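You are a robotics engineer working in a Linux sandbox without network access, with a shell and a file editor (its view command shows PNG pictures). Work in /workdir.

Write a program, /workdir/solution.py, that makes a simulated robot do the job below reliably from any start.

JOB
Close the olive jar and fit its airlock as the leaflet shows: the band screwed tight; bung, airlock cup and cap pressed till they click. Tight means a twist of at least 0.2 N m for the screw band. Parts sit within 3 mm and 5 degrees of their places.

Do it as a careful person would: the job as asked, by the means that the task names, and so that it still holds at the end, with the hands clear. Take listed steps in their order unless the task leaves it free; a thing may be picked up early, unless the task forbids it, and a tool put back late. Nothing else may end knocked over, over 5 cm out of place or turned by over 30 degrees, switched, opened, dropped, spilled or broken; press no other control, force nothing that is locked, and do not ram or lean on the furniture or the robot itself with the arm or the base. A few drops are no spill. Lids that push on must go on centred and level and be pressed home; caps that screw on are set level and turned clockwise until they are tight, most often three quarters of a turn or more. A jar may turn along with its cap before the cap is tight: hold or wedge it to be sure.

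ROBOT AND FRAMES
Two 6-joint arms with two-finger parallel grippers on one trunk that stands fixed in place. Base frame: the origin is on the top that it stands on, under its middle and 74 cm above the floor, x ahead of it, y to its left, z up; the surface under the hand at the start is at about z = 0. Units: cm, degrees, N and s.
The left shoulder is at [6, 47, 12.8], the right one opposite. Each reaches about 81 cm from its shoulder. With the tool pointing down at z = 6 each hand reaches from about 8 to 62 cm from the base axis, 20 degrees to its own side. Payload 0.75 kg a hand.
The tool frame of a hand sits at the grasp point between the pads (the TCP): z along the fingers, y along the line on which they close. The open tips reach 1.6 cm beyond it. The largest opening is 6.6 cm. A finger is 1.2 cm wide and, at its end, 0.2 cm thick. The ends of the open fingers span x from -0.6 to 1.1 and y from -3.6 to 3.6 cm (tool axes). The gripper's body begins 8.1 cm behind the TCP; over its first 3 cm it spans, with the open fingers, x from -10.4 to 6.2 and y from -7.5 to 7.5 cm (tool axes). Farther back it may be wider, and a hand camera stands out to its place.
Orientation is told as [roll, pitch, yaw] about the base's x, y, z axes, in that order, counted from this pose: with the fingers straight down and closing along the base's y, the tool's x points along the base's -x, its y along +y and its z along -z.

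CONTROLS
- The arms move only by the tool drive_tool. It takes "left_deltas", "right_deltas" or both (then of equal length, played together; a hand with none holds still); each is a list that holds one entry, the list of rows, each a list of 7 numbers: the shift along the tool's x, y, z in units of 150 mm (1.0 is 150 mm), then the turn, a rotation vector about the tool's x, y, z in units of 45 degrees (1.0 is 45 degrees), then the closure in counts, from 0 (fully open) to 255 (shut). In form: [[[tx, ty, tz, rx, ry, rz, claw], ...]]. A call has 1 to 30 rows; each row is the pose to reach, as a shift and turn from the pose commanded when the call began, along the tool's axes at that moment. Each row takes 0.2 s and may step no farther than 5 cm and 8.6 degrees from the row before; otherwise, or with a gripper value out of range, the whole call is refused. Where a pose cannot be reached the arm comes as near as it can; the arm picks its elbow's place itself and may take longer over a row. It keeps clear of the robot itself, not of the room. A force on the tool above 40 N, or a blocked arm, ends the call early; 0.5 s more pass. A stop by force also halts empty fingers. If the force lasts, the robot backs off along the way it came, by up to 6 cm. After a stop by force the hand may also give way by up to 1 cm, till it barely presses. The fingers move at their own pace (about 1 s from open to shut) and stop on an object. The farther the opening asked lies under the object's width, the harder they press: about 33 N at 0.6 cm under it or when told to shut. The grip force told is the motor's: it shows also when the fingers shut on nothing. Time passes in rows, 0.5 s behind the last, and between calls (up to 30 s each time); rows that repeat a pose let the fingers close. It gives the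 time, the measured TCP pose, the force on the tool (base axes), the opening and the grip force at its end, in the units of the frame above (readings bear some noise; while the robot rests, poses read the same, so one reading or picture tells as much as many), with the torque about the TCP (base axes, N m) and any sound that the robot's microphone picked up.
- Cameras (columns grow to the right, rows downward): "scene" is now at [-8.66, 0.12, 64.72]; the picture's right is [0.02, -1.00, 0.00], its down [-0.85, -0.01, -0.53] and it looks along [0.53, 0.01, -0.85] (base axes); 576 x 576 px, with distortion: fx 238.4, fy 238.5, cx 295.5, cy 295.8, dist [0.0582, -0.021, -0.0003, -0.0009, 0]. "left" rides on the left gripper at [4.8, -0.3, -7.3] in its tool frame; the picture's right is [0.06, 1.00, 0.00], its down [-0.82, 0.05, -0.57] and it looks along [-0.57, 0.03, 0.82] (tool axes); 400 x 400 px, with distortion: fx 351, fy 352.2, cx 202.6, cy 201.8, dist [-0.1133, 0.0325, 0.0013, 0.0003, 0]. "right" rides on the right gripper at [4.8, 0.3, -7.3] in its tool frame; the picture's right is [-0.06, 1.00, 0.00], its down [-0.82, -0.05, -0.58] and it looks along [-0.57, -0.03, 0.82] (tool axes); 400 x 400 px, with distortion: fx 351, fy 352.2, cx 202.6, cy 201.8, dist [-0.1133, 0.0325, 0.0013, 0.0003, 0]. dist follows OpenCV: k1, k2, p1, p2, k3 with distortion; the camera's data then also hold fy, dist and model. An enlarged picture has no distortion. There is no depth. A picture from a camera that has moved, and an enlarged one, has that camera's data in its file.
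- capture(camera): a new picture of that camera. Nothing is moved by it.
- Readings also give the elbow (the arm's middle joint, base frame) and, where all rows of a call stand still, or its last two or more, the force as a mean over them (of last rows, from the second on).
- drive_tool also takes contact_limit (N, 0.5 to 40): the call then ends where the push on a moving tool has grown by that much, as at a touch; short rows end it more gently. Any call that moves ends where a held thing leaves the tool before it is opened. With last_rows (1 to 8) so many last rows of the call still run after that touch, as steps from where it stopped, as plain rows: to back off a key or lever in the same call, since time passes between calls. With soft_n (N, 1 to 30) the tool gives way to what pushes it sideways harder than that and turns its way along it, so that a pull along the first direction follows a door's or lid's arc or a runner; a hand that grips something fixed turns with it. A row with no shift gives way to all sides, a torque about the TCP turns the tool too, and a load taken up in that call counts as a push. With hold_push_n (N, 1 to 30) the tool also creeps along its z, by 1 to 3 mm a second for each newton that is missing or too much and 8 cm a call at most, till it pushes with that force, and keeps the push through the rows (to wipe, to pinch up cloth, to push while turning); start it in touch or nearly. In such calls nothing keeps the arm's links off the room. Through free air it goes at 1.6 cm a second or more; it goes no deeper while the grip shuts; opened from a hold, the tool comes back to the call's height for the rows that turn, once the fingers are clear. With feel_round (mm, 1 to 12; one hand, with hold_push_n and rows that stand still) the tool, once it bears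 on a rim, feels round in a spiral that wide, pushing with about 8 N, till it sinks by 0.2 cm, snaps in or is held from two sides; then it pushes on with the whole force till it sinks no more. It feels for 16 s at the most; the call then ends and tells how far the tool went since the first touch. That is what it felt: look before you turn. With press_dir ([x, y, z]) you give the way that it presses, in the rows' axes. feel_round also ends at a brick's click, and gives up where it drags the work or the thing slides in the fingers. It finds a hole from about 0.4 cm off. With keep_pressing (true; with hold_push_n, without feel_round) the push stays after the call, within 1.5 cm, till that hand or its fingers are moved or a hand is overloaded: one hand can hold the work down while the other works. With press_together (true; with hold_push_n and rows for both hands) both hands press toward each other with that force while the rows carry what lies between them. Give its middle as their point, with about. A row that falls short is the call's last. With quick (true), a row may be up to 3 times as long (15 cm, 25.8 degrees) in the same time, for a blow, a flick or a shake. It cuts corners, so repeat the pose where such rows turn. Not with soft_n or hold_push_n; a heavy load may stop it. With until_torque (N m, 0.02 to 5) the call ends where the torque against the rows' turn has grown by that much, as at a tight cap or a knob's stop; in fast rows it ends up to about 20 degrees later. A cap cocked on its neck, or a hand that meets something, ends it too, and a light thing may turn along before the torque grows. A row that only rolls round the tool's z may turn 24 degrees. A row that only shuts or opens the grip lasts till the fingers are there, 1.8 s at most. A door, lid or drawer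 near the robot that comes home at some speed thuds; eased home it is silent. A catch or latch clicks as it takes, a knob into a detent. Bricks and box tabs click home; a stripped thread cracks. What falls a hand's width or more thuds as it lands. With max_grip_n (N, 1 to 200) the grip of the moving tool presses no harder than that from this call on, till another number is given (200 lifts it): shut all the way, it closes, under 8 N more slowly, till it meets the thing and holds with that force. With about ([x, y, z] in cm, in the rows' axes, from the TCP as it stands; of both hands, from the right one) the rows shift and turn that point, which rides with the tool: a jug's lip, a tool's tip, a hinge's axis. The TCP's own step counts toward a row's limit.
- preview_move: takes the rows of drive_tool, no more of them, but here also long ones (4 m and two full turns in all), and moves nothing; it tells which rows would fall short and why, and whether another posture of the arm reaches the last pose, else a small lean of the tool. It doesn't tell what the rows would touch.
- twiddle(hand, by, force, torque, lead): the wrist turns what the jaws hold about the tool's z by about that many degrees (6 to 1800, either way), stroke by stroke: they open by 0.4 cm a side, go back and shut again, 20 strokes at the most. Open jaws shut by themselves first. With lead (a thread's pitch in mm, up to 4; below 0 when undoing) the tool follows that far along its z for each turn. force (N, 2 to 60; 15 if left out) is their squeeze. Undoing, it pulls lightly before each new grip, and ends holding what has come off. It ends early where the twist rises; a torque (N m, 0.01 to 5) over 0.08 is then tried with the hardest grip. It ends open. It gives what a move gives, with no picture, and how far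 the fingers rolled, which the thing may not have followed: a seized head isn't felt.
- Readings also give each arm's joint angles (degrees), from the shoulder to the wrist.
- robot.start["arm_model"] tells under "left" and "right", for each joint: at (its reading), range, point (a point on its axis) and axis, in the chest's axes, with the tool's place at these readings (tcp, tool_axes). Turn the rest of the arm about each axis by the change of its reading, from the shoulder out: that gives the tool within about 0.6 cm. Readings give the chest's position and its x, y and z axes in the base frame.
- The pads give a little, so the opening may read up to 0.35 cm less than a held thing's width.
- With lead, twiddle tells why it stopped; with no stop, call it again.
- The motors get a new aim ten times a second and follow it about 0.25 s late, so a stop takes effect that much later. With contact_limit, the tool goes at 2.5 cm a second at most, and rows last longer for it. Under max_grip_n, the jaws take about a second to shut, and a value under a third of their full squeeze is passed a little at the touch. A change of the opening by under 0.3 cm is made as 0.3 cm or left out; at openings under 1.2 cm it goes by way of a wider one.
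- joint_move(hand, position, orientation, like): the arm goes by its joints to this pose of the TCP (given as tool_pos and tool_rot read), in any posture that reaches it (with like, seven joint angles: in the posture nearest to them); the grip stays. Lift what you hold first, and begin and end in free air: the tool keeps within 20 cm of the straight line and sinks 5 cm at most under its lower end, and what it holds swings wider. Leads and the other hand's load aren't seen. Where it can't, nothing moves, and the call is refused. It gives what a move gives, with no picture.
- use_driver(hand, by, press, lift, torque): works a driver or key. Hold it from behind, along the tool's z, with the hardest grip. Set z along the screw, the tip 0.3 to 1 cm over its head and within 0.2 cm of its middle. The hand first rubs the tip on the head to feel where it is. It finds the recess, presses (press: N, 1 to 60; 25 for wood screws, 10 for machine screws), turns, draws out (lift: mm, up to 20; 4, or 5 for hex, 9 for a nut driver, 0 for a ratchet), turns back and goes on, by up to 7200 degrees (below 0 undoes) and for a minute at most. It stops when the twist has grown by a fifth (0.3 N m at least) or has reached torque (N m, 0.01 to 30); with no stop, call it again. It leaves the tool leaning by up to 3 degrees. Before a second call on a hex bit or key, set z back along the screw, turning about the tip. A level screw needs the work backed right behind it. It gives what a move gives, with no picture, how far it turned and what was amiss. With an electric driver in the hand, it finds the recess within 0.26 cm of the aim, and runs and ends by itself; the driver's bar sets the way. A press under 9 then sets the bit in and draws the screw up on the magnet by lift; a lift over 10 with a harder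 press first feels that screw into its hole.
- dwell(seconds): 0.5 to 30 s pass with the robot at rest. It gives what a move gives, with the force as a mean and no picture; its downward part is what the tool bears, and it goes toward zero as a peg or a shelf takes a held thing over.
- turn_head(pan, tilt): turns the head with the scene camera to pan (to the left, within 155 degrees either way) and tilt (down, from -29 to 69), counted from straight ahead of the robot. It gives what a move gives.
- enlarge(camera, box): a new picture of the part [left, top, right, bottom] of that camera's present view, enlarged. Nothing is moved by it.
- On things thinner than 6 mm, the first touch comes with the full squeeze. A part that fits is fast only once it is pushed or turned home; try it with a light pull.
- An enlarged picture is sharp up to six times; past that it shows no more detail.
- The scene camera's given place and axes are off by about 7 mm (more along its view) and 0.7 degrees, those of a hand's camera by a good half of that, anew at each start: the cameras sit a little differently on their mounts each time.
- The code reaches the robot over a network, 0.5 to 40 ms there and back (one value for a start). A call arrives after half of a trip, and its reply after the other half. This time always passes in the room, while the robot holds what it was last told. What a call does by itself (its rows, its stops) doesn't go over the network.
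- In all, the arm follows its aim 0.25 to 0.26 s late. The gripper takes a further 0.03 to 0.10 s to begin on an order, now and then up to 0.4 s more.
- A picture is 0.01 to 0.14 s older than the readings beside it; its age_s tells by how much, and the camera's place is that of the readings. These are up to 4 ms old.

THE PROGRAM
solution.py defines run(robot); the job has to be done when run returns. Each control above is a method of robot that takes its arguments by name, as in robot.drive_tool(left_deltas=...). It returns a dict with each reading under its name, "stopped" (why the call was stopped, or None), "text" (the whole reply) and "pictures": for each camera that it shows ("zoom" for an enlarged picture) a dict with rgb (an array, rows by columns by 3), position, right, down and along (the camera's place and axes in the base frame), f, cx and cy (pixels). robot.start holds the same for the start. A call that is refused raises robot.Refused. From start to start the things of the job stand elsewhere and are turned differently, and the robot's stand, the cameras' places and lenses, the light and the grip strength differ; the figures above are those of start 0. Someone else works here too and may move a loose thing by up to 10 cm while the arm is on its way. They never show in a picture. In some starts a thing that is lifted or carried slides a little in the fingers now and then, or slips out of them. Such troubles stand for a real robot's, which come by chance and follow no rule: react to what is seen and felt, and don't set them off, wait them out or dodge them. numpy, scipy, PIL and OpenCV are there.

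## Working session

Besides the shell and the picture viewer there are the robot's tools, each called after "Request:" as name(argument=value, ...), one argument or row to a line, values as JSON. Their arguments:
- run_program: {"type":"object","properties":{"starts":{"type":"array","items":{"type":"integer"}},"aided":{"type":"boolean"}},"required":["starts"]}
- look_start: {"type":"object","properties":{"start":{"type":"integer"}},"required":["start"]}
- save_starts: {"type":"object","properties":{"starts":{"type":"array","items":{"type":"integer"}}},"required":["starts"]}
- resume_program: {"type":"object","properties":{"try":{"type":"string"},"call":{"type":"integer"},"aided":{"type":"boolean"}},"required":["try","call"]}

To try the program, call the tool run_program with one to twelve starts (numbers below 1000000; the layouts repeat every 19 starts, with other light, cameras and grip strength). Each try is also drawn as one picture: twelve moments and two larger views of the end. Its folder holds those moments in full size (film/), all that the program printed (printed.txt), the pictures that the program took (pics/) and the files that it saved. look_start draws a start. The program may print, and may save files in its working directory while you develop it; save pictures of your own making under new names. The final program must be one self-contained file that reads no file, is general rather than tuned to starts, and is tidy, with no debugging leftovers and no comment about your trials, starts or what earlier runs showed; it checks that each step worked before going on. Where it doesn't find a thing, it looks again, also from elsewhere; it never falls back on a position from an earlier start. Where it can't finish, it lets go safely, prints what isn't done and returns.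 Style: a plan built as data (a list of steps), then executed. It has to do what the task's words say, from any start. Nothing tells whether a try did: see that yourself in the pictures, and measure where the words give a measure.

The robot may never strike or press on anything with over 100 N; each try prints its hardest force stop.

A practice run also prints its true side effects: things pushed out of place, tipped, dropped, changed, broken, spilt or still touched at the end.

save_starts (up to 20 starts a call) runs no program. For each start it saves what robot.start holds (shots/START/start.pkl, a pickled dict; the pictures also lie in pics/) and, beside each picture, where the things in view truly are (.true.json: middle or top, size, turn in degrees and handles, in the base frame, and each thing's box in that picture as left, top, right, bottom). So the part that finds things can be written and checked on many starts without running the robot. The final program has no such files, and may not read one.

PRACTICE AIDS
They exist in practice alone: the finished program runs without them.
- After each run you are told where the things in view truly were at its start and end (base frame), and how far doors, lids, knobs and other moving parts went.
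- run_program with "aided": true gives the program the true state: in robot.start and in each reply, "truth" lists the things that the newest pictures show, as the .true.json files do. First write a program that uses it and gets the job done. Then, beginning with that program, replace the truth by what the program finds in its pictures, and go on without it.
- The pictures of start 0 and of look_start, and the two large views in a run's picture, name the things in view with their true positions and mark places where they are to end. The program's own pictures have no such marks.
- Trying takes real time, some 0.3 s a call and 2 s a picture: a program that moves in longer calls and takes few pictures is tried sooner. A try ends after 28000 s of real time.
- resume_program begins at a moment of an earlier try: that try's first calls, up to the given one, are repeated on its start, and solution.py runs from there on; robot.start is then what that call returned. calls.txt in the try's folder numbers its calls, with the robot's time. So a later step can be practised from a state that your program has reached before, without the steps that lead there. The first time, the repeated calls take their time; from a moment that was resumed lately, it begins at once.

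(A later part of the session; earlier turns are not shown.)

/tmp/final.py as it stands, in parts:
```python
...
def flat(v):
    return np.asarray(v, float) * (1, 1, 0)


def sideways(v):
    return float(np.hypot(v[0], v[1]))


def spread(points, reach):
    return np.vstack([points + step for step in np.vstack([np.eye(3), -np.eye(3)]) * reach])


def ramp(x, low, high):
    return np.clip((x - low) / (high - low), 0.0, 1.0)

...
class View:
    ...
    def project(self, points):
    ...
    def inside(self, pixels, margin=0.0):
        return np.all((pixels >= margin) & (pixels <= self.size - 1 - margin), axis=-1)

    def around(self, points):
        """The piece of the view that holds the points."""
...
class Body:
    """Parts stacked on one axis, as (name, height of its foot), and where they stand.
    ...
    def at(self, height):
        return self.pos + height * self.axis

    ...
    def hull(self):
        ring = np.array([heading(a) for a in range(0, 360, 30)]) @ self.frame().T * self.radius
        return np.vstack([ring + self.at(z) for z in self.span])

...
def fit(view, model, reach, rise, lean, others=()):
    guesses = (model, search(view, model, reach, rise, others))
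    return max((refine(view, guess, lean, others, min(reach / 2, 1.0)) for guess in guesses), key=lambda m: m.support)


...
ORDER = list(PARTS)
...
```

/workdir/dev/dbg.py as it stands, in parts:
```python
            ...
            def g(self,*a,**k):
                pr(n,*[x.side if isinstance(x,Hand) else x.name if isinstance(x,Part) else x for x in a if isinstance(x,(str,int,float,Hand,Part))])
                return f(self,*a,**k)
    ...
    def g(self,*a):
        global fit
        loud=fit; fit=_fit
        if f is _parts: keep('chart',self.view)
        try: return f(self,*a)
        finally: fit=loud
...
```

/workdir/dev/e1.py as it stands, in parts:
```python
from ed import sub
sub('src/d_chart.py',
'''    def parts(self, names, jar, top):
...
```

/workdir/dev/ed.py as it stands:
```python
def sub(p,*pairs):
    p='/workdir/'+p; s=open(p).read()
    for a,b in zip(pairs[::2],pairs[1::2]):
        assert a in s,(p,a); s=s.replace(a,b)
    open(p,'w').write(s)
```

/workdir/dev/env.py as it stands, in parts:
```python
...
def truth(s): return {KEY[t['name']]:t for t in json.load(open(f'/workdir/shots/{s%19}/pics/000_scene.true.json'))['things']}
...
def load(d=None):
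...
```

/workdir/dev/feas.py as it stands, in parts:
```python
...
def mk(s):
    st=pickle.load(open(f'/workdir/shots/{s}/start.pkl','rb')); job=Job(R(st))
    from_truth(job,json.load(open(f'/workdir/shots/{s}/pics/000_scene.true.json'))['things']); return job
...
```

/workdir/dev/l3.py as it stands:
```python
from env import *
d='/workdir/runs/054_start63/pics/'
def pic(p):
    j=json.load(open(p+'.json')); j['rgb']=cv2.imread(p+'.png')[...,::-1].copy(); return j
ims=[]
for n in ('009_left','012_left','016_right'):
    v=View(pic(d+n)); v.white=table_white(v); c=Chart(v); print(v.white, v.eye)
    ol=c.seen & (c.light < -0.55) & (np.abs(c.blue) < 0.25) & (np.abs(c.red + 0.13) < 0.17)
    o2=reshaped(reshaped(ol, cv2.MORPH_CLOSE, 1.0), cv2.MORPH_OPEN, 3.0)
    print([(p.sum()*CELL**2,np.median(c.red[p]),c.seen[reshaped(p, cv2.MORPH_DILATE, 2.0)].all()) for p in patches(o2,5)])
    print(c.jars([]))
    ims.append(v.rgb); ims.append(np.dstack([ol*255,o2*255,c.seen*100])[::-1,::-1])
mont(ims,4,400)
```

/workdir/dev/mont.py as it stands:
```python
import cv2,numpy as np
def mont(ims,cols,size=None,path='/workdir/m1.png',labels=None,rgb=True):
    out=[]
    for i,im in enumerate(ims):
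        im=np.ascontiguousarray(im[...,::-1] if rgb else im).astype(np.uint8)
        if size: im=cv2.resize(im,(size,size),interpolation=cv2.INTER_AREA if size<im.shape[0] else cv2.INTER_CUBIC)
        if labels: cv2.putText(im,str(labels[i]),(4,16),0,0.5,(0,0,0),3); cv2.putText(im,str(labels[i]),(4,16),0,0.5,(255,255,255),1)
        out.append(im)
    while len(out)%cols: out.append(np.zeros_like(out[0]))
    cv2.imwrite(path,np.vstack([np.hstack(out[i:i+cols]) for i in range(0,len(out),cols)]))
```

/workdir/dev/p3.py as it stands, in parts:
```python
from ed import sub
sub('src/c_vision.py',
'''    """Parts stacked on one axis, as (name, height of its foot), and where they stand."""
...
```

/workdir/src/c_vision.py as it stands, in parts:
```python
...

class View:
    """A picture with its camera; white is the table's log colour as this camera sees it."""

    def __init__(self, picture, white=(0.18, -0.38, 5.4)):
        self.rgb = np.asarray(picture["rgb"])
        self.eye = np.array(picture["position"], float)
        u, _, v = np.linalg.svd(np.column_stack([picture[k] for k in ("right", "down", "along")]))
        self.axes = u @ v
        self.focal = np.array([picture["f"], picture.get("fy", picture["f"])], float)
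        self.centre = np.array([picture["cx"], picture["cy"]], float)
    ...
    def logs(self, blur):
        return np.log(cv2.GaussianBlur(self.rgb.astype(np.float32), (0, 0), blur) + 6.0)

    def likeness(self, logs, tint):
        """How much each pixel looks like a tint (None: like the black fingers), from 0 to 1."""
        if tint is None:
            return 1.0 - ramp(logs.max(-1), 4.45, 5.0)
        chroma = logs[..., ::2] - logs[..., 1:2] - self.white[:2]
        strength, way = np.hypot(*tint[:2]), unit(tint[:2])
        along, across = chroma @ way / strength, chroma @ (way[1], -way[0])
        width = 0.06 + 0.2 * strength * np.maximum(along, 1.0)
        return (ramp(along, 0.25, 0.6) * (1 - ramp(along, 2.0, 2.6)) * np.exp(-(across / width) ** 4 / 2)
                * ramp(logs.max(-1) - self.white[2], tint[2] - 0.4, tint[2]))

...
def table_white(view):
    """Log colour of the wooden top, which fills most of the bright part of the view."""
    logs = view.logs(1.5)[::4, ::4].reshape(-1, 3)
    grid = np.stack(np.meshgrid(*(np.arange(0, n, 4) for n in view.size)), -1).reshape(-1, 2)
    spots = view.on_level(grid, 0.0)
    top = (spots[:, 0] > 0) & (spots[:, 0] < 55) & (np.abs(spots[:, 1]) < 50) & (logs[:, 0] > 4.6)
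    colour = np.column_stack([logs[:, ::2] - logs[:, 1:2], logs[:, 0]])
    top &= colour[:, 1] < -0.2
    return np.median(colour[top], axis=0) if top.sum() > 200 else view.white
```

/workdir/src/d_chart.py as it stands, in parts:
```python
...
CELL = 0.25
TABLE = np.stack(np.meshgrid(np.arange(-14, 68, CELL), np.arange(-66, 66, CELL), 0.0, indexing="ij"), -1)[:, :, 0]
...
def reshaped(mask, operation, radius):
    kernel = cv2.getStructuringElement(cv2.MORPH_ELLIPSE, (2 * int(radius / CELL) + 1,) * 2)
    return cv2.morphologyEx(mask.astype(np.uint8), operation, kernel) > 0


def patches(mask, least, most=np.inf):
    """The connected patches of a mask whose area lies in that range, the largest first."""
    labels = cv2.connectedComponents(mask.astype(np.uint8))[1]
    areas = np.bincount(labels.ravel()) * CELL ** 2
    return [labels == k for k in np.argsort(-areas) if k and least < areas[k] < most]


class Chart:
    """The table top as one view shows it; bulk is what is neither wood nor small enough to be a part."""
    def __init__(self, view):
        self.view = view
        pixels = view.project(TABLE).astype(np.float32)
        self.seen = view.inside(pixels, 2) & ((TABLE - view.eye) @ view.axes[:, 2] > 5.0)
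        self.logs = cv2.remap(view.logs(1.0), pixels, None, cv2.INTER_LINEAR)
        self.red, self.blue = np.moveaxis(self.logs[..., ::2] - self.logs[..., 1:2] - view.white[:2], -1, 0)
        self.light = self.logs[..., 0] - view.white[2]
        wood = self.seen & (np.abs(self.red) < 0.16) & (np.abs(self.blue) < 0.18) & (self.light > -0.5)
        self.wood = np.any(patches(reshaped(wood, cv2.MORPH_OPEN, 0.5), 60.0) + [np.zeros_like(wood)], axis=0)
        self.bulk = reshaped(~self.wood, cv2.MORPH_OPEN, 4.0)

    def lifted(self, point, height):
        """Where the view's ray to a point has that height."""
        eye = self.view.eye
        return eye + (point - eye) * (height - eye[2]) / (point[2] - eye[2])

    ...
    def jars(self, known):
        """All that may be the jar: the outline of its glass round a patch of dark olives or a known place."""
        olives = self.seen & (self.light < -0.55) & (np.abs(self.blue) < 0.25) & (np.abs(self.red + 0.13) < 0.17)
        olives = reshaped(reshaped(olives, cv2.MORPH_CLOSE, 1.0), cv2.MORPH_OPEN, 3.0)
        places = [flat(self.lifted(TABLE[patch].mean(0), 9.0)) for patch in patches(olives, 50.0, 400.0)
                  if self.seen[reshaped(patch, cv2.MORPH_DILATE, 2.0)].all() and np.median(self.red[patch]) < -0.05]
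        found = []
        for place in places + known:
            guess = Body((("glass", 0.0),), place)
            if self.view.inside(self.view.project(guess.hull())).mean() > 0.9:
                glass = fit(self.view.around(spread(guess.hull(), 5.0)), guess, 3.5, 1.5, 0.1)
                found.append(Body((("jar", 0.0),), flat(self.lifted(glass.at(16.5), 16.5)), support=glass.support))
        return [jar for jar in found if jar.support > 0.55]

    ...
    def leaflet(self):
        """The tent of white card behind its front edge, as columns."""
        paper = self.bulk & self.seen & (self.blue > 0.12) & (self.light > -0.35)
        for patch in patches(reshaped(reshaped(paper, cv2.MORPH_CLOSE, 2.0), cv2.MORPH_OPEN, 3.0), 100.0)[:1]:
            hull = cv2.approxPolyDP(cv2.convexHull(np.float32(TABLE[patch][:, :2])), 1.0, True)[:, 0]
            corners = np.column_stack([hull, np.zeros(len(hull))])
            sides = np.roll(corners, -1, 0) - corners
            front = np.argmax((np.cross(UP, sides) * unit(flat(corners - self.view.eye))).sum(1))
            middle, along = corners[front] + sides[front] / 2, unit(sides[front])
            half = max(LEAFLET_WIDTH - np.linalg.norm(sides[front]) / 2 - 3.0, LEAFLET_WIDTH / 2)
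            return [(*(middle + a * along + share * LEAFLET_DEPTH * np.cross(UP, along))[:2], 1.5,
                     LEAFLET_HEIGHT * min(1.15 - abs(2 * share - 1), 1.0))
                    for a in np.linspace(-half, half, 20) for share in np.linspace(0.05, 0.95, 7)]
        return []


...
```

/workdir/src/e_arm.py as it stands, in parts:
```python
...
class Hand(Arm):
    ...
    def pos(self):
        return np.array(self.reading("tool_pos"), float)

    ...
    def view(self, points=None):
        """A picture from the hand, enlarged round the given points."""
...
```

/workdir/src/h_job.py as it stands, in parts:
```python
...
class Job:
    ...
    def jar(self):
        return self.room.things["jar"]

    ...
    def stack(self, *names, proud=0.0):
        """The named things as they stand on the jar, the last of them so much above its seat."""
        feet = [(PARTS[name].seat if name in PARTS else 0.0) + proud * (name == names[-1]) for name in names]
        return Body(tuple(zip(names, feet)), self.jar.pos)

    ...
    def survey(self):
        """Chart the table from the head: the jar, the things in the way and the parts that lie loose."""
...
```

```bash
cd /workdir/dev && cp -r ../src /tmp/src_before_light && cat > l4.py <<'E'
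"""offline survey on the first pictures of stored runs"""
from env import *
from feas import mk
from multiprocessing import Pool
import os
def pic(p):
    j=json.load(open(p[:-4]+'.json')); j['rgb']=cv2.imread(p)[...,::-1].copy(); return j
def first(d):
    fs=sorted(glob.glob(d+'/pics/*.png'))
    for i,f in enumerate(fs):
        if f.endswith('scene.png') and '/000_' not in f and len(fs)>i+3 and all(g.endswith('zoom.png') for g in fs[i+1:i+4]): return fs[i:i+4] if i<5 else None
def one(d):
    s=int(d.split('start')[-1]); fs=first(d)
    if not fs: return None
    job=mk(s%19); T=truth(s); job.room.things={}; job.room.stack_top=16.5
    queue=[pic(f) for f in fs]; job.link.picture=lambda *a: queue.pop(0); job.park=lambda h:None; job.hand_charts=lambda p:()
    try: job.survey()
    except Trouble as t: return f'{s} NO JAR'
    out=[]
    for n in ['jar']+ORDER:
        b=job.room.things.get(n)
        if b is None: out.append(f'MISSING {n}'); continue
        e=sideways(b.middle-T[n]['centre'])
        if e>2.5 or (n!='jar' and b.upset) or b.support<0.72: out.append(f'{n} e{e:.1f} s{b.slant:.0f} {b.support:.2f}')
    fx=job.room.fixtures
    if not any(abs(f[2]-4.6)<.01 for f in fx): out.append('NOHOLDER')
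    lf=fx[fx[:,2]==1.5]
    if not len(lf): out.append('NOLEAFLET')
    elif 'leaflet' in T and sideways(lf[:,:2].mean(0)-T['leaflet']['centre'][:2])>4: out.append(f"leaflet off {sideways(lf[:,:2].mean(0)-T['leaflet']['centre'][:2]):.0f}")
    return f"{s} min {min(b.support for b in job.room.things.values()):.2f} jar {job.jar.support:.2f} "+' | '.join(out)
if __name__=='__main__':
    ds={}
    for pat in sys.argv[1:]:
        for d in sorted(glob.glob(f'/workdir/runs/{pat}')): ds[d.split('start')[-1]]=d
    with Pool(2) as p:
        for r in p.imap(one,ds.values()):
            if r: print(r,flush=True)
E
cat feas.py | head -30; time python3 l4.py '054*' '065*'
```

```text
from env import *
import multiprocessing as mp
exec(open('/workdir/dev/dbg.py').read().split('def from_truth')[1].split('def resumed')[0].join(['def from_truth','']))
class R:
    def __init__(s,st): s.start=st
def mk(s):
    st=pickle.load(open(f'/workdir/shots/{s}/start.pkl','rb')); job=Job(R(st))
    from_truth(job,json.load(open(f'/workdir/shots/{s}/pics/000_scene.true.json'))['things']); return job
def one(s):
    job=mk(s); 
    try: h,ax=job.way_to_screw(PARTS['band']); o=f"{h.side} tilt {angle(-UP,ax[:,2]):.0f}"
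    except Trouble as e: o=str(e)
    return f"{s} jar {job.room.things['jar'].pos[:2]} screw {o}"
if __name__=='__main__':
    with mp.Pool(2) as p:
        for r in p.imap(one,range(19)): print(r)
51 min 0.87 jar 0.87 
62 min 0.93 jar 0.94 MISSING cup
63 NO JAR
64 min 0.85 jar 0.85 
65 min 0.88 jar 0.88 
66 min 0.86 jar 0.86 
67 min 0.90 jar 0.91 
70 min 0.85 jar 0.88 
76 min 0.83 jar 0.83 
83 NO JAR
89 min 0.82 jar 0.82 
95 min 0.82 jar 0.82 
106 min 0.81 jar 0.81 MISSING band | NOHOLDER
111 min 0.87 jar 0.87 MISSING lid
124 NO JAR
156 min 0.90 jar 0.90 MISSING lid
165 min 0.75 jar 0.75 
182 min 0.90 jar 0.90 MISSING band
187 min 0.84 jar 0.84 MISSING lid | NOHOLDER
196 min 0.85 jar 0.85 NOHOLDER | leaflet off 7
242 min 0.87 jar 0.87 
250 min 0.90 jar 0.93 
281 min 0.78 jar 0.78 
293 min 0.86 jar 0.87 
real	3m23.693s
user	6m15.612s
sys	0m3.601s
```

```bash
cd /workdir/dev && cat > l5.py <<'E'
from l4 import *
ims=[];lab=[]
for d in sys.argv[1:]:
    d,k=d.split(':'); r,s=d.split('_'); fs=first(f'/workdir/runs/{int(r):03d}_start{s}'); ims.append(pic(fs[int(k)])['rgb']); lab.append(d)
mont(ims,4,400,labels=lab)
E
python3 l5.py 54_83:1 65_124:1 65_106:1 65_111:1 65_156:1 65_182:1 65_187:1 54_62:3; head -12 ../runs/054_start83/log.txt
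```

```text
[0 0] start_afresh 0
[3 6]    TRUE JAR [40.8, 3.8, 8.3, -9.0, 0]
[11 19] SURVEY jar[40.29  4.77]s0:0.58 lid[32.8  17.66]s0:0.98 bung[ 25.43 -24.03]s0:0.97 cap[14.34 -0.83]s0:0.96 band[41.54 33.06]s0:0.94 seal[28.25 26.25]s0:0.93 float[ 38.26 -24.26]s0:0.92 weight[11.28 18.15]s0:0.91 cup[ 13.05 -17.81]s90:0.87 fix 142
[12 19]   fit#3 fingers moved [-0.42  0.36 -0.61] turn  at [34.24 16.   28.58] sup 0.99  
[13 19]   fit#4 fingers moved [-0.39  0.27 -0.69] turn  at [ 27.91 -43.09  31.22] sup 0.99  
[19 53]    TRUE JAR [37.1, 6.5, 8.3, -8.0, 0]
[22 53] SURVEY jar[35.63  8.35]s0:0.84 lid[32.8  17.66]s0:0.98 bung[ 25.43 -24.03]s0:0.97 cap[14.34 -0.83]s0:0.96 band[41.54 33.06]s0:0.94 seal[28.26 26.25]s0:0.92 float[ 38.29 -24.26]s0:0.92 weight[11.28 18.15]s0:0.91 cup[ 13.05 -17.82]s90:0.88 fix 142
[22 53] put weight
[22 53] take left weight
[24 73]   fit#8 weight moved [ 1.18 -1.87 -0.22] turn [ 1.23 -2.15  0.  ] at [12.51 16.31 -0.22] sup 0.95 fill 0.92 
[26 75]   fit#9 weight moved [ 0.19  0.15 -0.04] turn [ 0.01  0.3  -0.  ] at [12.31 16.24 -0.24] sup 0.95 fill 0.94 
[28 77]   fit#10 weight moved [-0.01 -0.02  0.01] turn [-0.01 -0.05 -0.  ] at [12.32 16.22 -0.22] sup 0.94 fill 0.94 
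```

View /workdir/m1.png

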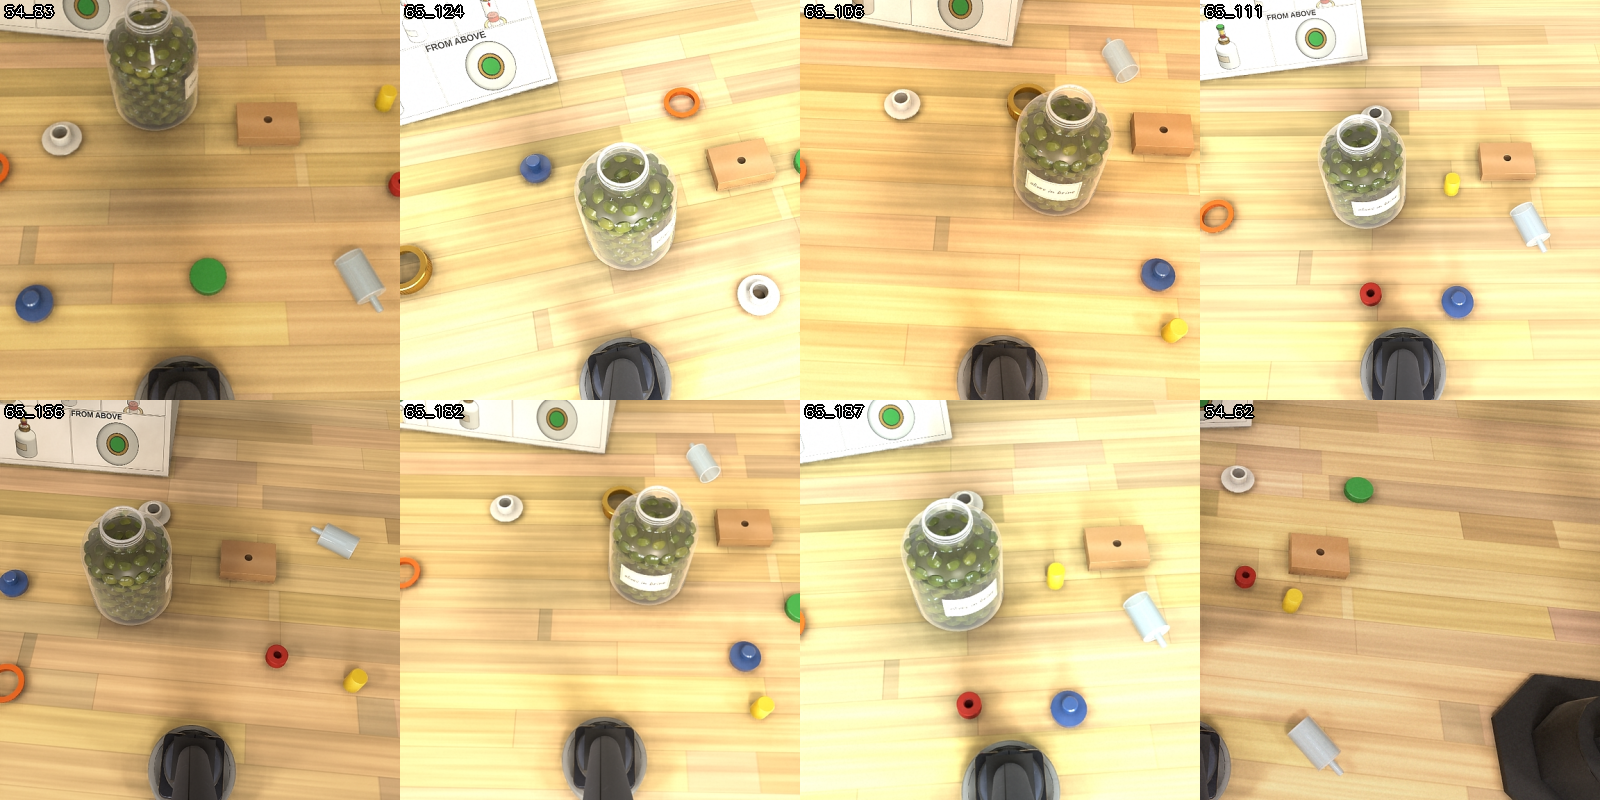

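```bash
cd /workdir && cat > /tmp/e.py <<'E'
from ed import sub
sub('src/c_vision.py',
'''    def likeness(self, logs, tint):
        """How much each pixel looks like a tint (None: like the black fingers), from 0 to 1."""
        if tint is None:
            return 1.0 - ramp(logs.max(-1), 4.45, 5.0)
        chroma = logs[..., ::2] - logs[..., 1:2] - self.white[:2]
        strength, way''',
'''    def tones(self, logs):
        """Red over green, blue over green and the brightness of each pixel, against the table's."""
        bluest = min(self.white @ (-1, 1, 1) + 0.3, CLIPPED - 0.06)
        return unclipped(logs, self.white, 1.0 - ramp(logs[..., 2], bluest, bluest + 0.08)) - self.white

    def likeness(self, logs, tint):
        """How much each pixel looks like a tint (None: like the black fingers), from 0 to 1."""
        if tint is None:
            return 1.0 - ramp(logs.max(-1), 4.45, 5.0)
        chroma = self.tones(logs)[..., :2]
        strength, way''',
'''ramp(logs.max(-1) - self.white[2], tint[2] - 0.4, tint[2]))''',
'''ramp(logs.max(-1) - min(self.white[2], CLIPPED), tint[2] - 0.4, tint[2]))''',
'''class View:
    """A picture''',
'''CLIPPED = 5.55                  # the log of the brightest that a camera shows


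def unclipped(logs, white, wooden=1.0):
    """Red over green, blue over green and red; what the camera has clipped of wood is made up from its blue."""
    red, green, blue = np.moveaxis(logs, -1, 0)
    green = green + wooden * ramp(green, CLIPPED - 0.05, CLIPPED) * np.maximum(blue - white[1] - green, 0.0)
    red = red + wooden * ramp(red, CLIPPED - 0.05, CLIPPED) * np.maximum(green + white[0] - red, 0.0)
    return np.stack([red - green, blue - green, red], -1)


class View:
    """A picture''',
'''    colour = np.column_stack([logs[:, ::2] - logs[:, 1:2], logs[:, 0]])
''',
'''    colour = unclipped(logs, view.white, logs[:, 2] < CLIPPED - 0.05)
''')
sub('src/d_chart.py',
'''        self.red, self.blue = np.moveaxis(self.logs[..., ::2] - self.logs[..., 1:2] - view.white[:2], -1, 0)
        self.light = self.logs[..., 0] - view.white[2]
''','''        self.red, self.blue, self.light = np.moveaxis(view.tones(self.logs), -1, 0)
''',
'''(self.blue > 0.12) & (self.light > -0.35)''','''(self.blue > 0.12) & ((self.light > -0.35) | (self.logs[..., 0] > 5.4))''')
E
PYTHONPATH=dev python3 /tmp/e.py; cd dev; cat > l6.py <<'E'
from l4 import *
ims=[];lab=[]
for d in sys.argv[1:]:
    r,s=d.split('_'); fs=first(f'/workdir/runs/{int(r):03d}_start{s}'); w=View(pic(fs[0])); w.white=table_white(w); print(d,w.white)
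    for v in (w,View(pic(fs[1]),w.white)):
        c=Chart(v)
        ol=c.seen & (c.light < -0.55) & (np.abs(c.blue) < 0.25) & (np.abs(c.red + 0.13) < 0.17)
        o2=reshaped(reshaped(ol, cv2.MORPH_CLOSE, 1.0), cv2.MORPH_OPEN, 3.0)
        print('  ',[(int(p.sum()*CELL**2),round(float(np.median(c.red[p])),2),round(float(np.median(c.blue[p])),2),round(float(np.median(c.light[p])),2),bool(c.seen[reshaped(p, cv2.MORPH_DILATE, 2.0)].all())) for p in patches(o2,5)])
        print('  ',[(j.pos[:2],round(j.support,2)) for j in c.jars([])], truth(int(s))['jar']['centre'])
        ims.append(np.dstack([ol*255,o2*255,c.wood*150+c.bulk*60])[::-1,::-1]); lab.append(d)
mont(ims,4,400,labels=lab)
E
python3 l6.py 54_83 54_63 65_124 65_187 65_106 65_196
```

```text
54_83 [ 0.21 -0.43  5.35]
   [(136, -0.08, 0.21, -1.48, True), (105, -0.08, 0.23, -1.5, True), (58, -0.14, 0.08, -0.65, True), (35, -0.15, 0.02, -0.68, True)]
   [] [40.8, 3.8, 8.3]
   [(184, -0.14, 0.06, -0.66, True)]
   [] [40.8, 3.8, 8.3]
54_63 [ 0.18 -0.38  5.93]
   [(129, -0.15, 0.11, -0.73, True)]
   [(array([23.27,  3.23]), 0.98)] [23.5, 3.2, 8.3]
   [(131, -0.15, 0.11, -0.72, True)]
   [(array([23.09,  3.14]), 0.86)] [23.5, 3.2, 8.3]
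65_124 [ 0.18 -0.37  5.68]
   [(78, -0.17, 0.06, -0.67, True)]
   [(array([19.09, -3.25]), 0.93)] [19.6, -4.5, 8.3]
   [(114, -0.17, 0.07, -0.63, True)]
   [(array([18.95, -3.32]), 0.84)] [19.6, -4.5, 8.3]
65_187 [ 0.18 -0.37  5.71]
   [(128, -0.21, 0.09, -0.72, True)]
   [(array([25.96,  5.44]), 0.93)] [25.4, 5.2, 8.3]
   [(133, -0.21, 0.1, -0.74, True)]
   [(array([25.76,  5.35]), 0.88)] [25.4, 5.2, 8.3]
65_106 [ 0.18 -0.41  5.56]
   [(188, -0.01, 0.21, -1.39, True), (160, 0.01, 0.21, -1.38, True)]
   [] [27.9, -6.1, 8.3]
   [(80, -0.07, 0.0, -0.66, True)]
   [(array([27.27, -7.03]), 0.8)] [27.9, -6.1, 8.3]
65_196 [ 0.18 -0.33  5.62]
   [(182, -0.06, 0.19, -1.47, True), (176, -0.06, 0.19, -1.5, False), (132, -0.13, 0.02, -0.7, True)]
   [(array([23.99,  3.94]), 0.93)] [23.5, 3.2, 8.3]
   [(139, -0.13, 0.01, -0.73, True)]
   [(array([23.69,  3.84]), 0.88)] [23.5, 3.2, 8.3]
```

View /workdir/m1.png

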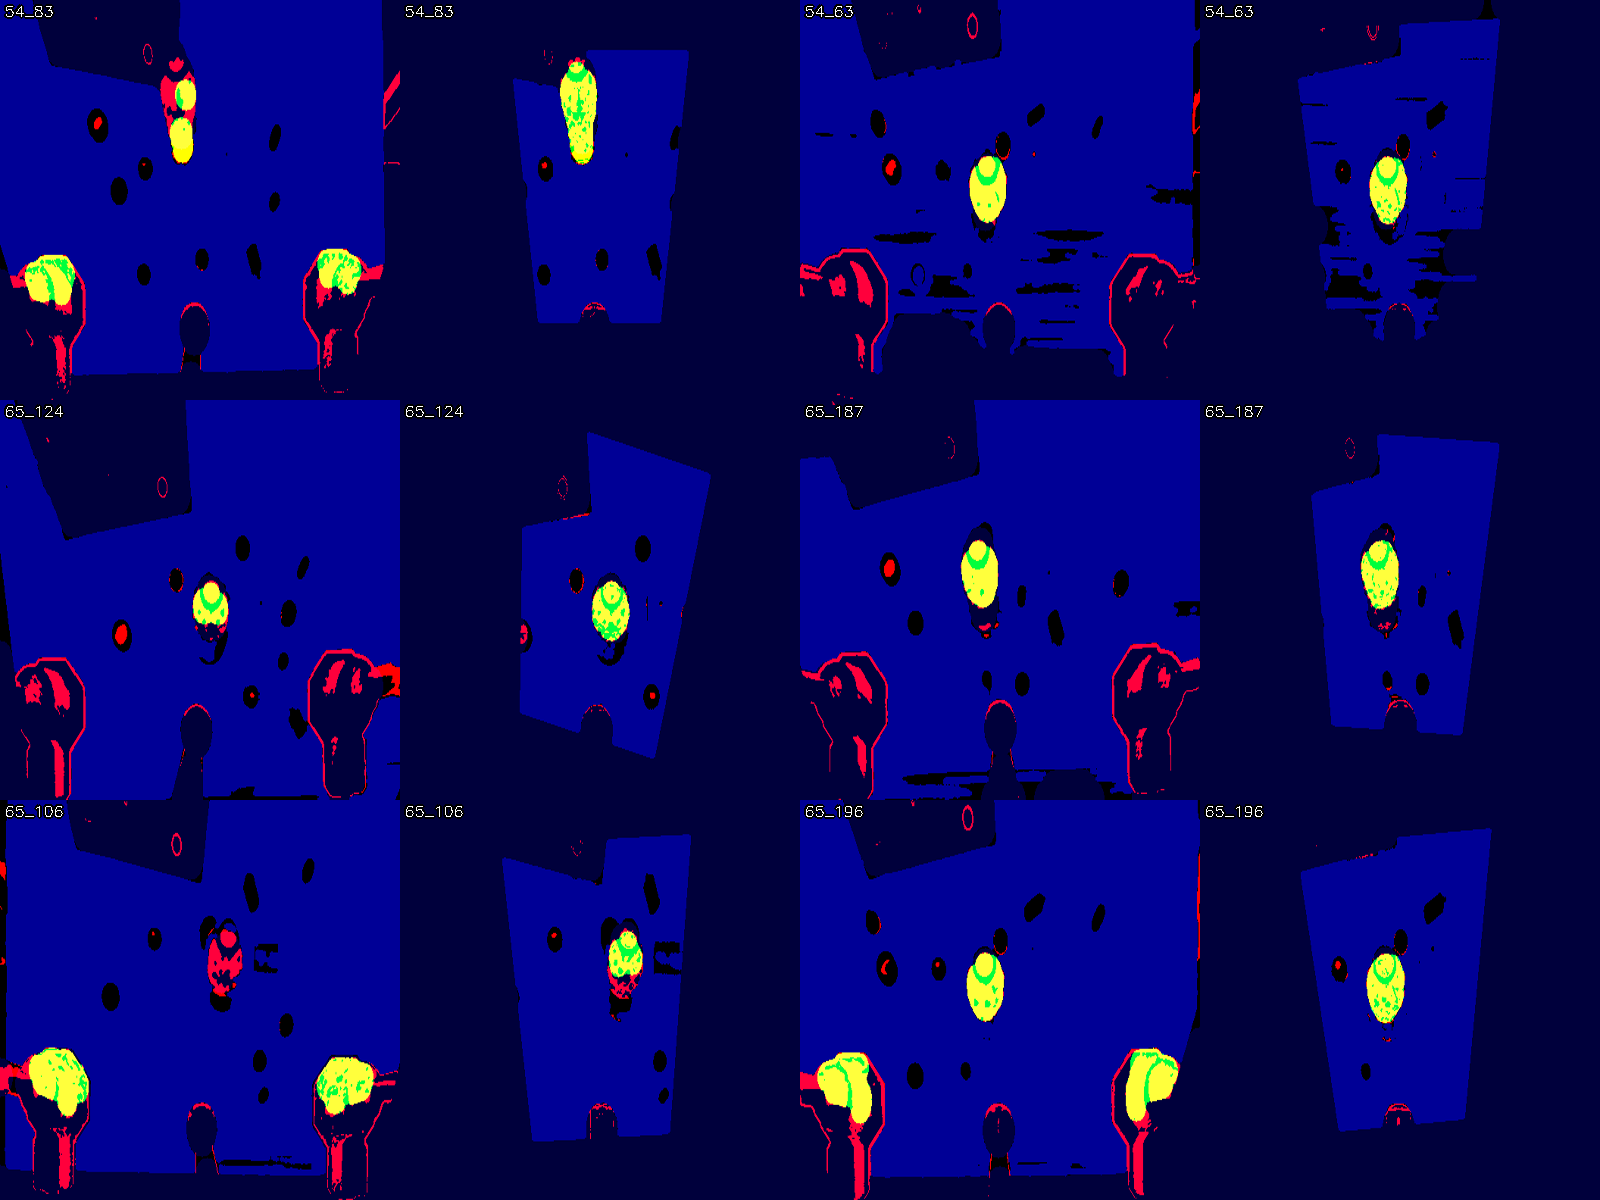

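```bash
cd /workdir && cat > /tmp/e.py <<'E'
from ed import sub
sub('src/d_chart.py',
'''        olives = self.seen & (self.light < -0.55) & (np.abs(self.blue) < 0.25) & (np.abs(self.red + 0.13) < 0.17)
        olives = reshaped(reshaped(olives, cv2.MORPH_CLOSE, 1.0), cv2.MORPH_OPEN, 3.0)
        places = [flat(self.lifted(TABLE[patch].mean(0), 9.0)) for patch in patches(olives, 50.0, 400.0)
                  if self.seen[reshaped(patch, cv2.MORPH_DILATE, 2.0)].all() and np.median(self.red[patch]) < -0.05]
        found = []
        for place in places + known:
            guess = Body((("glass", 0.0),), place)
            if self.view.inside(self.view.project(guess.hull())).mean() > 0.9:
                glass = fit(self.view.around(spread(guess.hull(), 5.0)), guess, 3.5, 1.5, 0.1)
                found.append(Body((("jar", 0.0),), flat(self.lifted(glass.at(16.5), 16.5)), support=glass.support))
''',
'''        green = self.seen & (np.abs(self.blue) < 0.25) & (np.abs(self.red + 0.13) < 0.17)
        places, found = list(known), []
        for dark in (-0.55, -0.35):
            olives = reshaped(reshaped(green & (self.light < dark), cv2.MORPH_CLOSE, 1.0), cv2.MORPH_OPEN, 3.0)
            places += [flat(self.lifted(TABLE[patch].mean(0), 9.0)) for patch in patches(olives, 50.0, 400.0)
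                       if np.median(self.light[patch]) > -1.2 and np.median(self.red[patch]) < -0.04]
        for place in places:
            guess = Body((("glass", 0.0),), place)
            shown = self.view.inside(self.view.project(guess.hull())).mean()
            if shown > 0.7:
                glass = fit(self.view.around(spread(guess.hull(), 5.0)), guess, 3.5, 1.5, 0.1)
                foot = flat(self.lifted(glass.at(16.5), 16.5))
                found.append(Body((("jar", 0.0),), foot, support=shown * glass.support))
''')
E
PYTHONPATH=dev python3 /tmp/e.py; cd dev; cat > l7.py <<'E'
from l4 import *
def one(d):
    s=int(d.split('start')[-1]); fs=first(d)
    if not fs: return None
    w=View(pic(fs[0])); w.white=table_white(w); T=truth(s)['jar']['centre']; o=[]; best=(0,99)
    for v in [w]+[View(pic(f),w.white) for f in fs[1:]]:
        js=[(round(j.support,2),round(sideways(j.pos-T),1)) for j in Chart(v).jars([])]; o.append(js); best=max([best]+js)
    bad=best[0]<0.8 or best[1]>2.2 or not o[0] or any(e>3.5 for js in o for _,e in js)
    return f"{s} {best} {o}" if bad else None
if __name__=='__main__':
    ds={d.split('start')[-1]:d for d in sorted(glob.glob('/workdir/runs/*')) if first(d)}
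    print(len(ds))
    with Pool(2) as p:
        for r in p.imap(one,ds.values()):
            if r: print(r,flush=True)
E
time python3 l7.py; python3 l3.py | grep Body | cut -c1-250
```

```text
78
26 (np.float64(0.78), 0.9) [[(np.float64(0.7), 1.1), (np.float64(0.69), 1.2)], [(np.float64(0.78), 0.9), (np.float64(0.78), 0.9)], [], []]
61 (np.float64(0.79), 0.3) [[(np.float64(0.67), 0.7), (np.float64(0.67), 0.2)], [(np.float64(0.79), 0.3), (np.float64(0.79), 0.3)], [(np.float64(0.79), 0.3), (np.float64(0.79), 0.3)], []]
83 (np.float64(0.69), 2.5) [[(np.float64(0.69), 2.5)], [(np.float64(0.65), 2.6), (np.float64(0.65), 2.6)], [], []]
89 (np.float64(0.83), 1.4) [[], [(np.float64(0.83), 1.4), (np.float64(0.83), 1.4)], [(np.float64(0.68), 1.4)], []]
165 (np.float64(0.76), 1.6) [[(np.float64(0.63), 1.3)], [(np.float64(0.75), 1.6), (np.float64(0.76), 1.6)], [(np.float64(0.75), 1.6), (np.float64(0.76), 1.6)], []]
[Body(parts=(('jar', 0.0),), pos=array([23.58,  4.96,  0.  ]), axis=array([0., 0., 1.]), support=np.float64(0.6939712952230578), detail=0.0, squash=array([[1., 0., 0.],
       [0., 0., 1.]])), Body(parts=(('jar', 0.0),), pos=array([23.68,  5.24,  0.  ]), axis=array([0., 0., 1.]), support=np.float64(0.5962013697515339), detail=0.0, squash=array([[1., 0., 0.],
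real	1m4.615s
user	2m2.690s
sys	0m3.278s
```

```bash
cd /workdir/dev && time python3 l4.py '054*' '065*'
```

```text
51 min 0.87 jar 0.87 
62 min 0.93 jar 0.95 MISSING cup
63 min 0.83 jar 0.98 MISSING seal | MISSING float | NOHOLDER
64 min 0.85 jar 0.85 
65 min 0.88 jar 0.88 
66 min 0.84 jar 0.84 
67 min 0.90 jar 0.91 
70 min 0.85 jar 0.89 
76 min 0.83 jar 0.83 
83 min 0.69 jar 0.69 jar e2.5 s0 0.69 | bung e2.7 s0 0.97 | float e3.1 s0 0.92 | leaflet off 5
89 min 0.83 jar 0.83 
95 min 0.82 jar 0.82 
106 min 0.88 jar 0.88 MISSING band | NOHOLDER
111 min 0.92 jar 0.94 MISSING lid
124 min 0.90 jar 0.93 NOHOLDER
156 min 0.90 jar 0.90 MISSING lid
165 min 0.76 jar 0.76 
182 min 0.92 jar 0.92 MISSING band
187 min 0.88 jar 0.93 MISSING lid | NOHOLDER
196 min 0.92 jar 0.93 leaflet off 7
242 min 0.87 jar 0.87 
250 min 0.90 jar 0.93 
281 min 0.86 jar 0.86 
293 min 0.86 jar 0.92 
real	3m40.038s
user	7m3.695s
sys	0m3.875s
```

```bash
cd /workdir/runs && grep -n -E "TRUE|GAUGE|STROKE|TROUBLE|STOP|^\[[0-9 ]*\] (put|screw|flatten|click|press)|bear" 054_start64/log.txt | sed -n 1,110p | cut -c1-220
```

```text
2:[3 6]    TRUE JAR [40.8, 3.8, 8.3, -9.0, 0]
6:[13 38]    TRUE JAR [36.0, 6.5, 8.3, -15.0, 0]
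8:[16 38] put weight
14:[26 70]    TRUE weight [-3.7 -1.4 26.1] tilt 6
18:[29 75]    TRUE weight [ 0.  -0.2 19.6] tilt 1
21:[31 78]    TRUE weight [ 0.   0.1 18.4] tilt 0
24:[32 82] bear 3.94 0.0 went [-0.03  0.   -3.91] F [0.7, -1.2, 3.4]
25:[33 82]    TRUE weight [ 0.   0.1 14.5] tilt 0
28:[33 82] GAUGE weight held [0.01 0.   0.  ] slant 0.7 sup 0.80 w 1.65
31:[38 88]    TRUE weight [-0.1  0.1 14.4] tilt 0; JAR [36.0, 6.5, 8.3, -16.0, 0]
34:[38 88] GAUGE weight free [-0.05  0.04  0.  ] slant 0.2 sup 0.88 w 2.24
35:[38 88] put seal
42:[50 106]    TRUE seal [-5.3 -2.  26.3] tilt 4
46:[53 112]    TRUE seal [ 0.2 -0.3 18.6] tilt 1
49:[59 123]    TRUE seal [ 0.1  0.1 17.4] tilt 0
52:[61 126]    TRUE seal [ 0.   0.1 17.3] tilt 0
55:[62 127] bear 1.01 6.0 went [ 0.02 -0.02 -0.78] F [4.8, -3.8, 15.8]
56:[63 127]    TRUE seal [ 0.   0.1 16.7] tilt 3
59:[63 127] GAUGE seal held [-0.02 -0.01  0.4 ] slant 3.3 sup 0.95 w 0.65
62:[68 133]    TRUE seal [ 0.   0.1 16.6] tilt 4
65:[68 133] GAUGE seal free [ 0.03 -0.22  0.79] slant 3.2 sup 0.98 w 1.44
66:[68 133] flatten seal
68:[69 136] press left 4.2 12.0
71:[76 146] bear 1.72 12.0 went [-0.05 -0.04 -1.82] F [7.0, -6.1, 17.6]
72:[80 151]    TRUE seal [ 0.   0.1 16.3] tilt 0; JAR [36.0, 6.5, 8.3, -15.0, 0]
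75:[80 151] GAUGE seal free [ 0.11 -0.16  0.41] slant 0.5 sup 0.95 w 4.14
76:[80 151] put lid
83:[93 187] STOP stopped in row 6 (left hand): the force on the tool changed by as much as was asked; the commanded pose now lies on the row's line, as far along as the tool got
89:[105 205]    TRUE lid [-3.9 -0.2 26.5] tilt 2
93:[108 210]    TRUE lid [ 0.   0.1 19.6] tilt 1
96:[110 213]    TRUE lid [-0.1  0.2 18.3] tilt 1
99:[111 215] bear 1.04 4.0 went [-0.03 -0.02 -1.12] F [-0.5, 2.8, 5.2]
100:[112 215]    TRUE lid [-0.1  0.2 17.2] tilt 0
110:[112 215] GAUGE lid held [ 0.    0.   -0.12] slant 0.7 sup 0.67 w 2.43
113:[117 224]    TRUE weight [-0.1  0.1 14.4] tilt 0
122:[117 224] GAUGE lid free [-0.02  0.05 -0.18] slant 0.6 sup 0.77 w 3.44
123:[117 224] put band
129:[127 244]    TRUE band [-2.6  3.1 24.3] tilt 2 yaw -41.0
133:[130 250]    TRUE band [-0.3  0.1 19.3] tilt 0 yaw -41.0
136:[134 257]    TRUE band [ 0.   0.1 18. ] tilt 1 yaw -41.0
139:[136 260]    TRUE band [-0.1  0.2 18.1] tilt 1 yaw -41.0
142:[137 262] bear 1.39 0.0 went [ 0.06 -0.02 -1.34] F [3.2, -4.0, 12.9]
143:[138 262]    TRUE lid [ 0.   0.  17.2] tilt 0; band [ 0.   0.  16.8] tilt 0 yaw -37.0
146:[138 262] GAUGE band held [ 0.09 -0.14  0.71] slant 0.8 sup 0.98 w 5.72
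149:[143 269]    TRUE band [ 0.   0.  16.8] tilt 0 yaw -36.0
152:[143 269] GAUGE band free [ 0.07 -0.08  0.67] slant 0.9 sup 0.92 w 6.59
153:[143 269] screw band
154:[145 273]    TRUE seal [ 0.   0.1 16.3] tilt 0
157:[150 281] bear 2.23 0.0 went [-0.09 -0.12 -2.39] F [3.1, -2.7, 4.4]
158:[152 284] bear 0.00 10.0 went [ 0.    0.01 -0.01] F [4.7, -1.8, 16.5]
159:[153 290] STROKE q6 -48.0 p [36.08  5.58 17.35] F [-2.7, 0.2, 15.3] [4.89, -4.09, 10.05] M [-0.07, 0.15, 0.09] w 5.72 28.7
160:[160 302]    TRUE lid [ 0.1  0.  17.2] tilt 0; band [ 0.   0.  16.7] tilt 0 yaw -144.0
162:[161 304] bear 2.25 0.0 went [-0.15 -0.11 -2.59] F [-6.2, 6.8, -2.6]
163:[163 307] bear 0.00 10.0 went [ 0.    0.01 -0.02] F [5.3, -5.4, 19.7]
164:[164 314] STROKE q6 -48.6 p [36.13  6.   17.04] F [-6.7, 4.4, 7.4] [-8.05, 11.54, -0.68] M [-0.17, 0.22, 0.04] w 5.85 29.0
165:[172 326]    TRUE band [ 0.   0.  16.6] tilt 0 yaw 116.0; JAR [36.0, 6.5, 8.3, -16.0, 0]
167:[173 329] bear 2.42 0.0 went [-0.07 -0.08 -2.54] F [1.8, -2.8, 3.8]
168:[175 332] bear 0.00 10.0 went [ 0.    0.01 -0.02] F [1.6, 0.2, 15.7]
169:[176 335] STOP stopped in row 13 (left hand): the torque grew by the amount asked; the commanded pose is now the measured one
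170:[176 335] STROKE q6 15.7 p [36.62  6.17 17.27] F [2.6, -3.8, 5.1] [0.42, -0.18, 6.25] M [0.07, -0.19, -0.08] w 5.85 28.6
171:[182 341]    TRUE seal [ 0.   0.2 16.4] tilt 0; lid [-0.1 -0.1 17. ] tilt 0; band [ 0.   0.  16.5] tilt 0 yaw 79.0
173:[183 344] bear 2.54 0.0 went [-0.12 -0.08 -2.74] F [1.7, -3.5, 3.2]
174:[185 347] bear 0.00 10.0 went [0.   0.01 0.  ] F [-4.1, 5.7, 9.6]
175:[186 354] STROKE q6 -48.5 p [36.18  6.07 17.06] F [-3.0, -0.2, 17.4] [-0.83, 0.56, 4.51] M [0.07, 0.57, 0.17] w 5.72 27.7
176:[193 365]    TRUE weight [-0.1  0.  14.4] tilt 0; seal [ 0.   0.  16.4] tilt 0; lid [ 0.  0. 17.] tilt 0; band [ 0.   0.  16.4] tilt 0 yaw -24.0; JAR [36.0, 6.6, 8.3, -16.0, 0]
178:[194 368] bear 2.75 0.0 went [-0.12 -0.18 -2.83] F [1.7, -3.0, 3.2]
179:[196 371] bear 0.00 10.0 went [0.   0.01 0.  ] F [2.0, 0.6, 15.8]
180:[197 377] STROKE q6 -48.5 p [36.15  5.92 16.92] F [-4.5, 1.9, 12.5] [0.38, -0.01, 7.8] M [-0.02, 0.36, 0.09] w 5.87 28.9
181:[204 388]    TRUE seal [ 0.1  0.  16.4] tilt 0; lid [ 0.1  0.  17. ] tilt 0; band [ 0.   0.  16.3] tilt 0 yaw -125.0
183:[205 391] bear 2.08 0.0 went [-0.1  -0.15 -2.06] F [-0.3, -1.5, 3.6]
184:[207 393] bear 0.00 10.0 went [ 0.    0.01 -0.02] F [7.2, -3.7, 19.1]
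185:[208 400] STROKE q6 -48.6 p [36.12  5.82 17.02] F [-3.8, 1.5, 14.5] [3.51, -3.26, 10.9] M [-0.08, 0.11, 0.06] w 5.72 28.5
186:[215 411]    TRUE weight [-0.1  0.1 14.4] tilt 0; band [ 0.   0.  16.2] tilt 0 yaw 128.0
188:[216 413] bear 2.33 0.0 went [-0.17 -0.16 -2.25] F [1.5, -2.5, 4.4]
189:[218 416] bear 0.00 10.0 went [-0.02  0.04 -0.03] F [4.9, -3.8, 19.1]
190:[219 422] STOP stopped in row 25 (left hand): the torque grew by the amount asked; the commanded pose is now the measured one
191:[219 422] STROKE q6 -26.6 p [36.33  6.02 16.82] F [5.0, -5.5, 5.1] [0.68, -0.34, 8.58] M [0.2, -0.15, -0.46] w 5.83 28.7
192:[226 432]    TRUE band [ 0.   0.  16.1] tilt 0 yaw 50.0; JAR [36.0, 6.6, 8.3, -15.0, 0]
194:[227 434] bear 2.26 0.0 went [-0.16 -0.05 -2.39] F [2.5, -3.0, 4.6]
195:[229 438] bear 0.00 10.0 went [ 0.    0.   -0.01] F [-0.3, 3.2, 14.3]
196:[230 438] STOP stopped in row 3 (left hand): the torque grew by the amount asked; the commanded pose is now the measured one
197:[230 438] STROKE q6 50.1 p [36.62  6.45 16.91] F [4.5, -5.0, 4.5] [-2.79, 3.73, 3.87] M [0.13, 0.05, -0.17] w 5.78 27.9
198:[233 442] put bung
201:[236 459]    TRUE band [ 0.   0.  16.1] tilt 0 yaw 49.0
204:[240 464]    TRUE weight [-0.1  0.  14.4] tilt 0
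212:[247 479] STOP stopped in row 8 (right hand): the force on the tool changed by as much as was asked; the commanded pose now lies on the row's line, as far along as the tool got
222:[260 504]    TRUE bung [-3.7 -0.2 27.2] tilt 2
230:[263 510]    TRUE bung [-0.1  0.1 21.5] tilt 2
237:[267 518]    TRUE bung [-0.2  0.4 20.3] tilt 2
244:[271 526]    TRUE bung [ 0.1  0.1 19.8] tilt 0
251:[272 529] bear 1.02 0.0 went [-0.03 -0.06 -1.02] F [2.0, -0.6, 3.4]
252:[273 529]    TRUE bung [ 0.   0.  18.8] tilt 0
259:[273 529] GAUGE bung held [0.02 0.1  0.54] slant 0.4 sup 1.00 w 2.51
262:[278 536]    TRUE seal [ 0.1  0.  16.4] tilt 0; bung [ 0.1  0.  18.3] tilt 0
265:[278 536] GAUGE bung free [ 0.08  0.05 -0.05] slant 0.0 sup 0.96 w 3.5
266:[278 536] click bung
268:[279 539] press left 1.7 8.0
269:[283 544]    TRUE lid [ 0.1  0.  17. ] tilt 0
272:[288 553] bear 1.71 8.0 went [-0.08 -0.04 -1.42] F [3.3, -3.5, 20.8]
274:[292 560] press left 1.7 11.5
277:[296 566] bear 1.78 11.5 went [-0.04  0.04 -1.58] F [8.9, -6.8, 20.8]
278:[299 570] put cup
280:[302 578]    TRUE bung [ 0.1  0.  18.2] tilt 0
292:[312 596]    TRUE cup [ -0.7 -10.1  25.8] tilt 2
303:[315 604]    TRUE cup [-0.5 -1.5 23.5] tilt 1
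313:[318 611]    TRUE cup [ 0.2  0.1 23.4] tilt 1
323:[324 626]    TRUE band [ 0.   0.  16.1] tilt 0 yaw 49.0; cup [ 0.1  0.1 23.2] tilt 0
333:[325 631] bear 1.94 0.0 went [ 0.06  0.1  -1.33] F [2.9, 4.8, 5.2]
334:[326 631]    TRUE weight [-0.1  0.  14.4] tilt 0; cup [ 0.2  0.3 21.9] tilt 6
344:[326 631] GAUGE cup held [-0.38 -0.57  0.74] slant 12.0 sup 0.59 w 3.53
```

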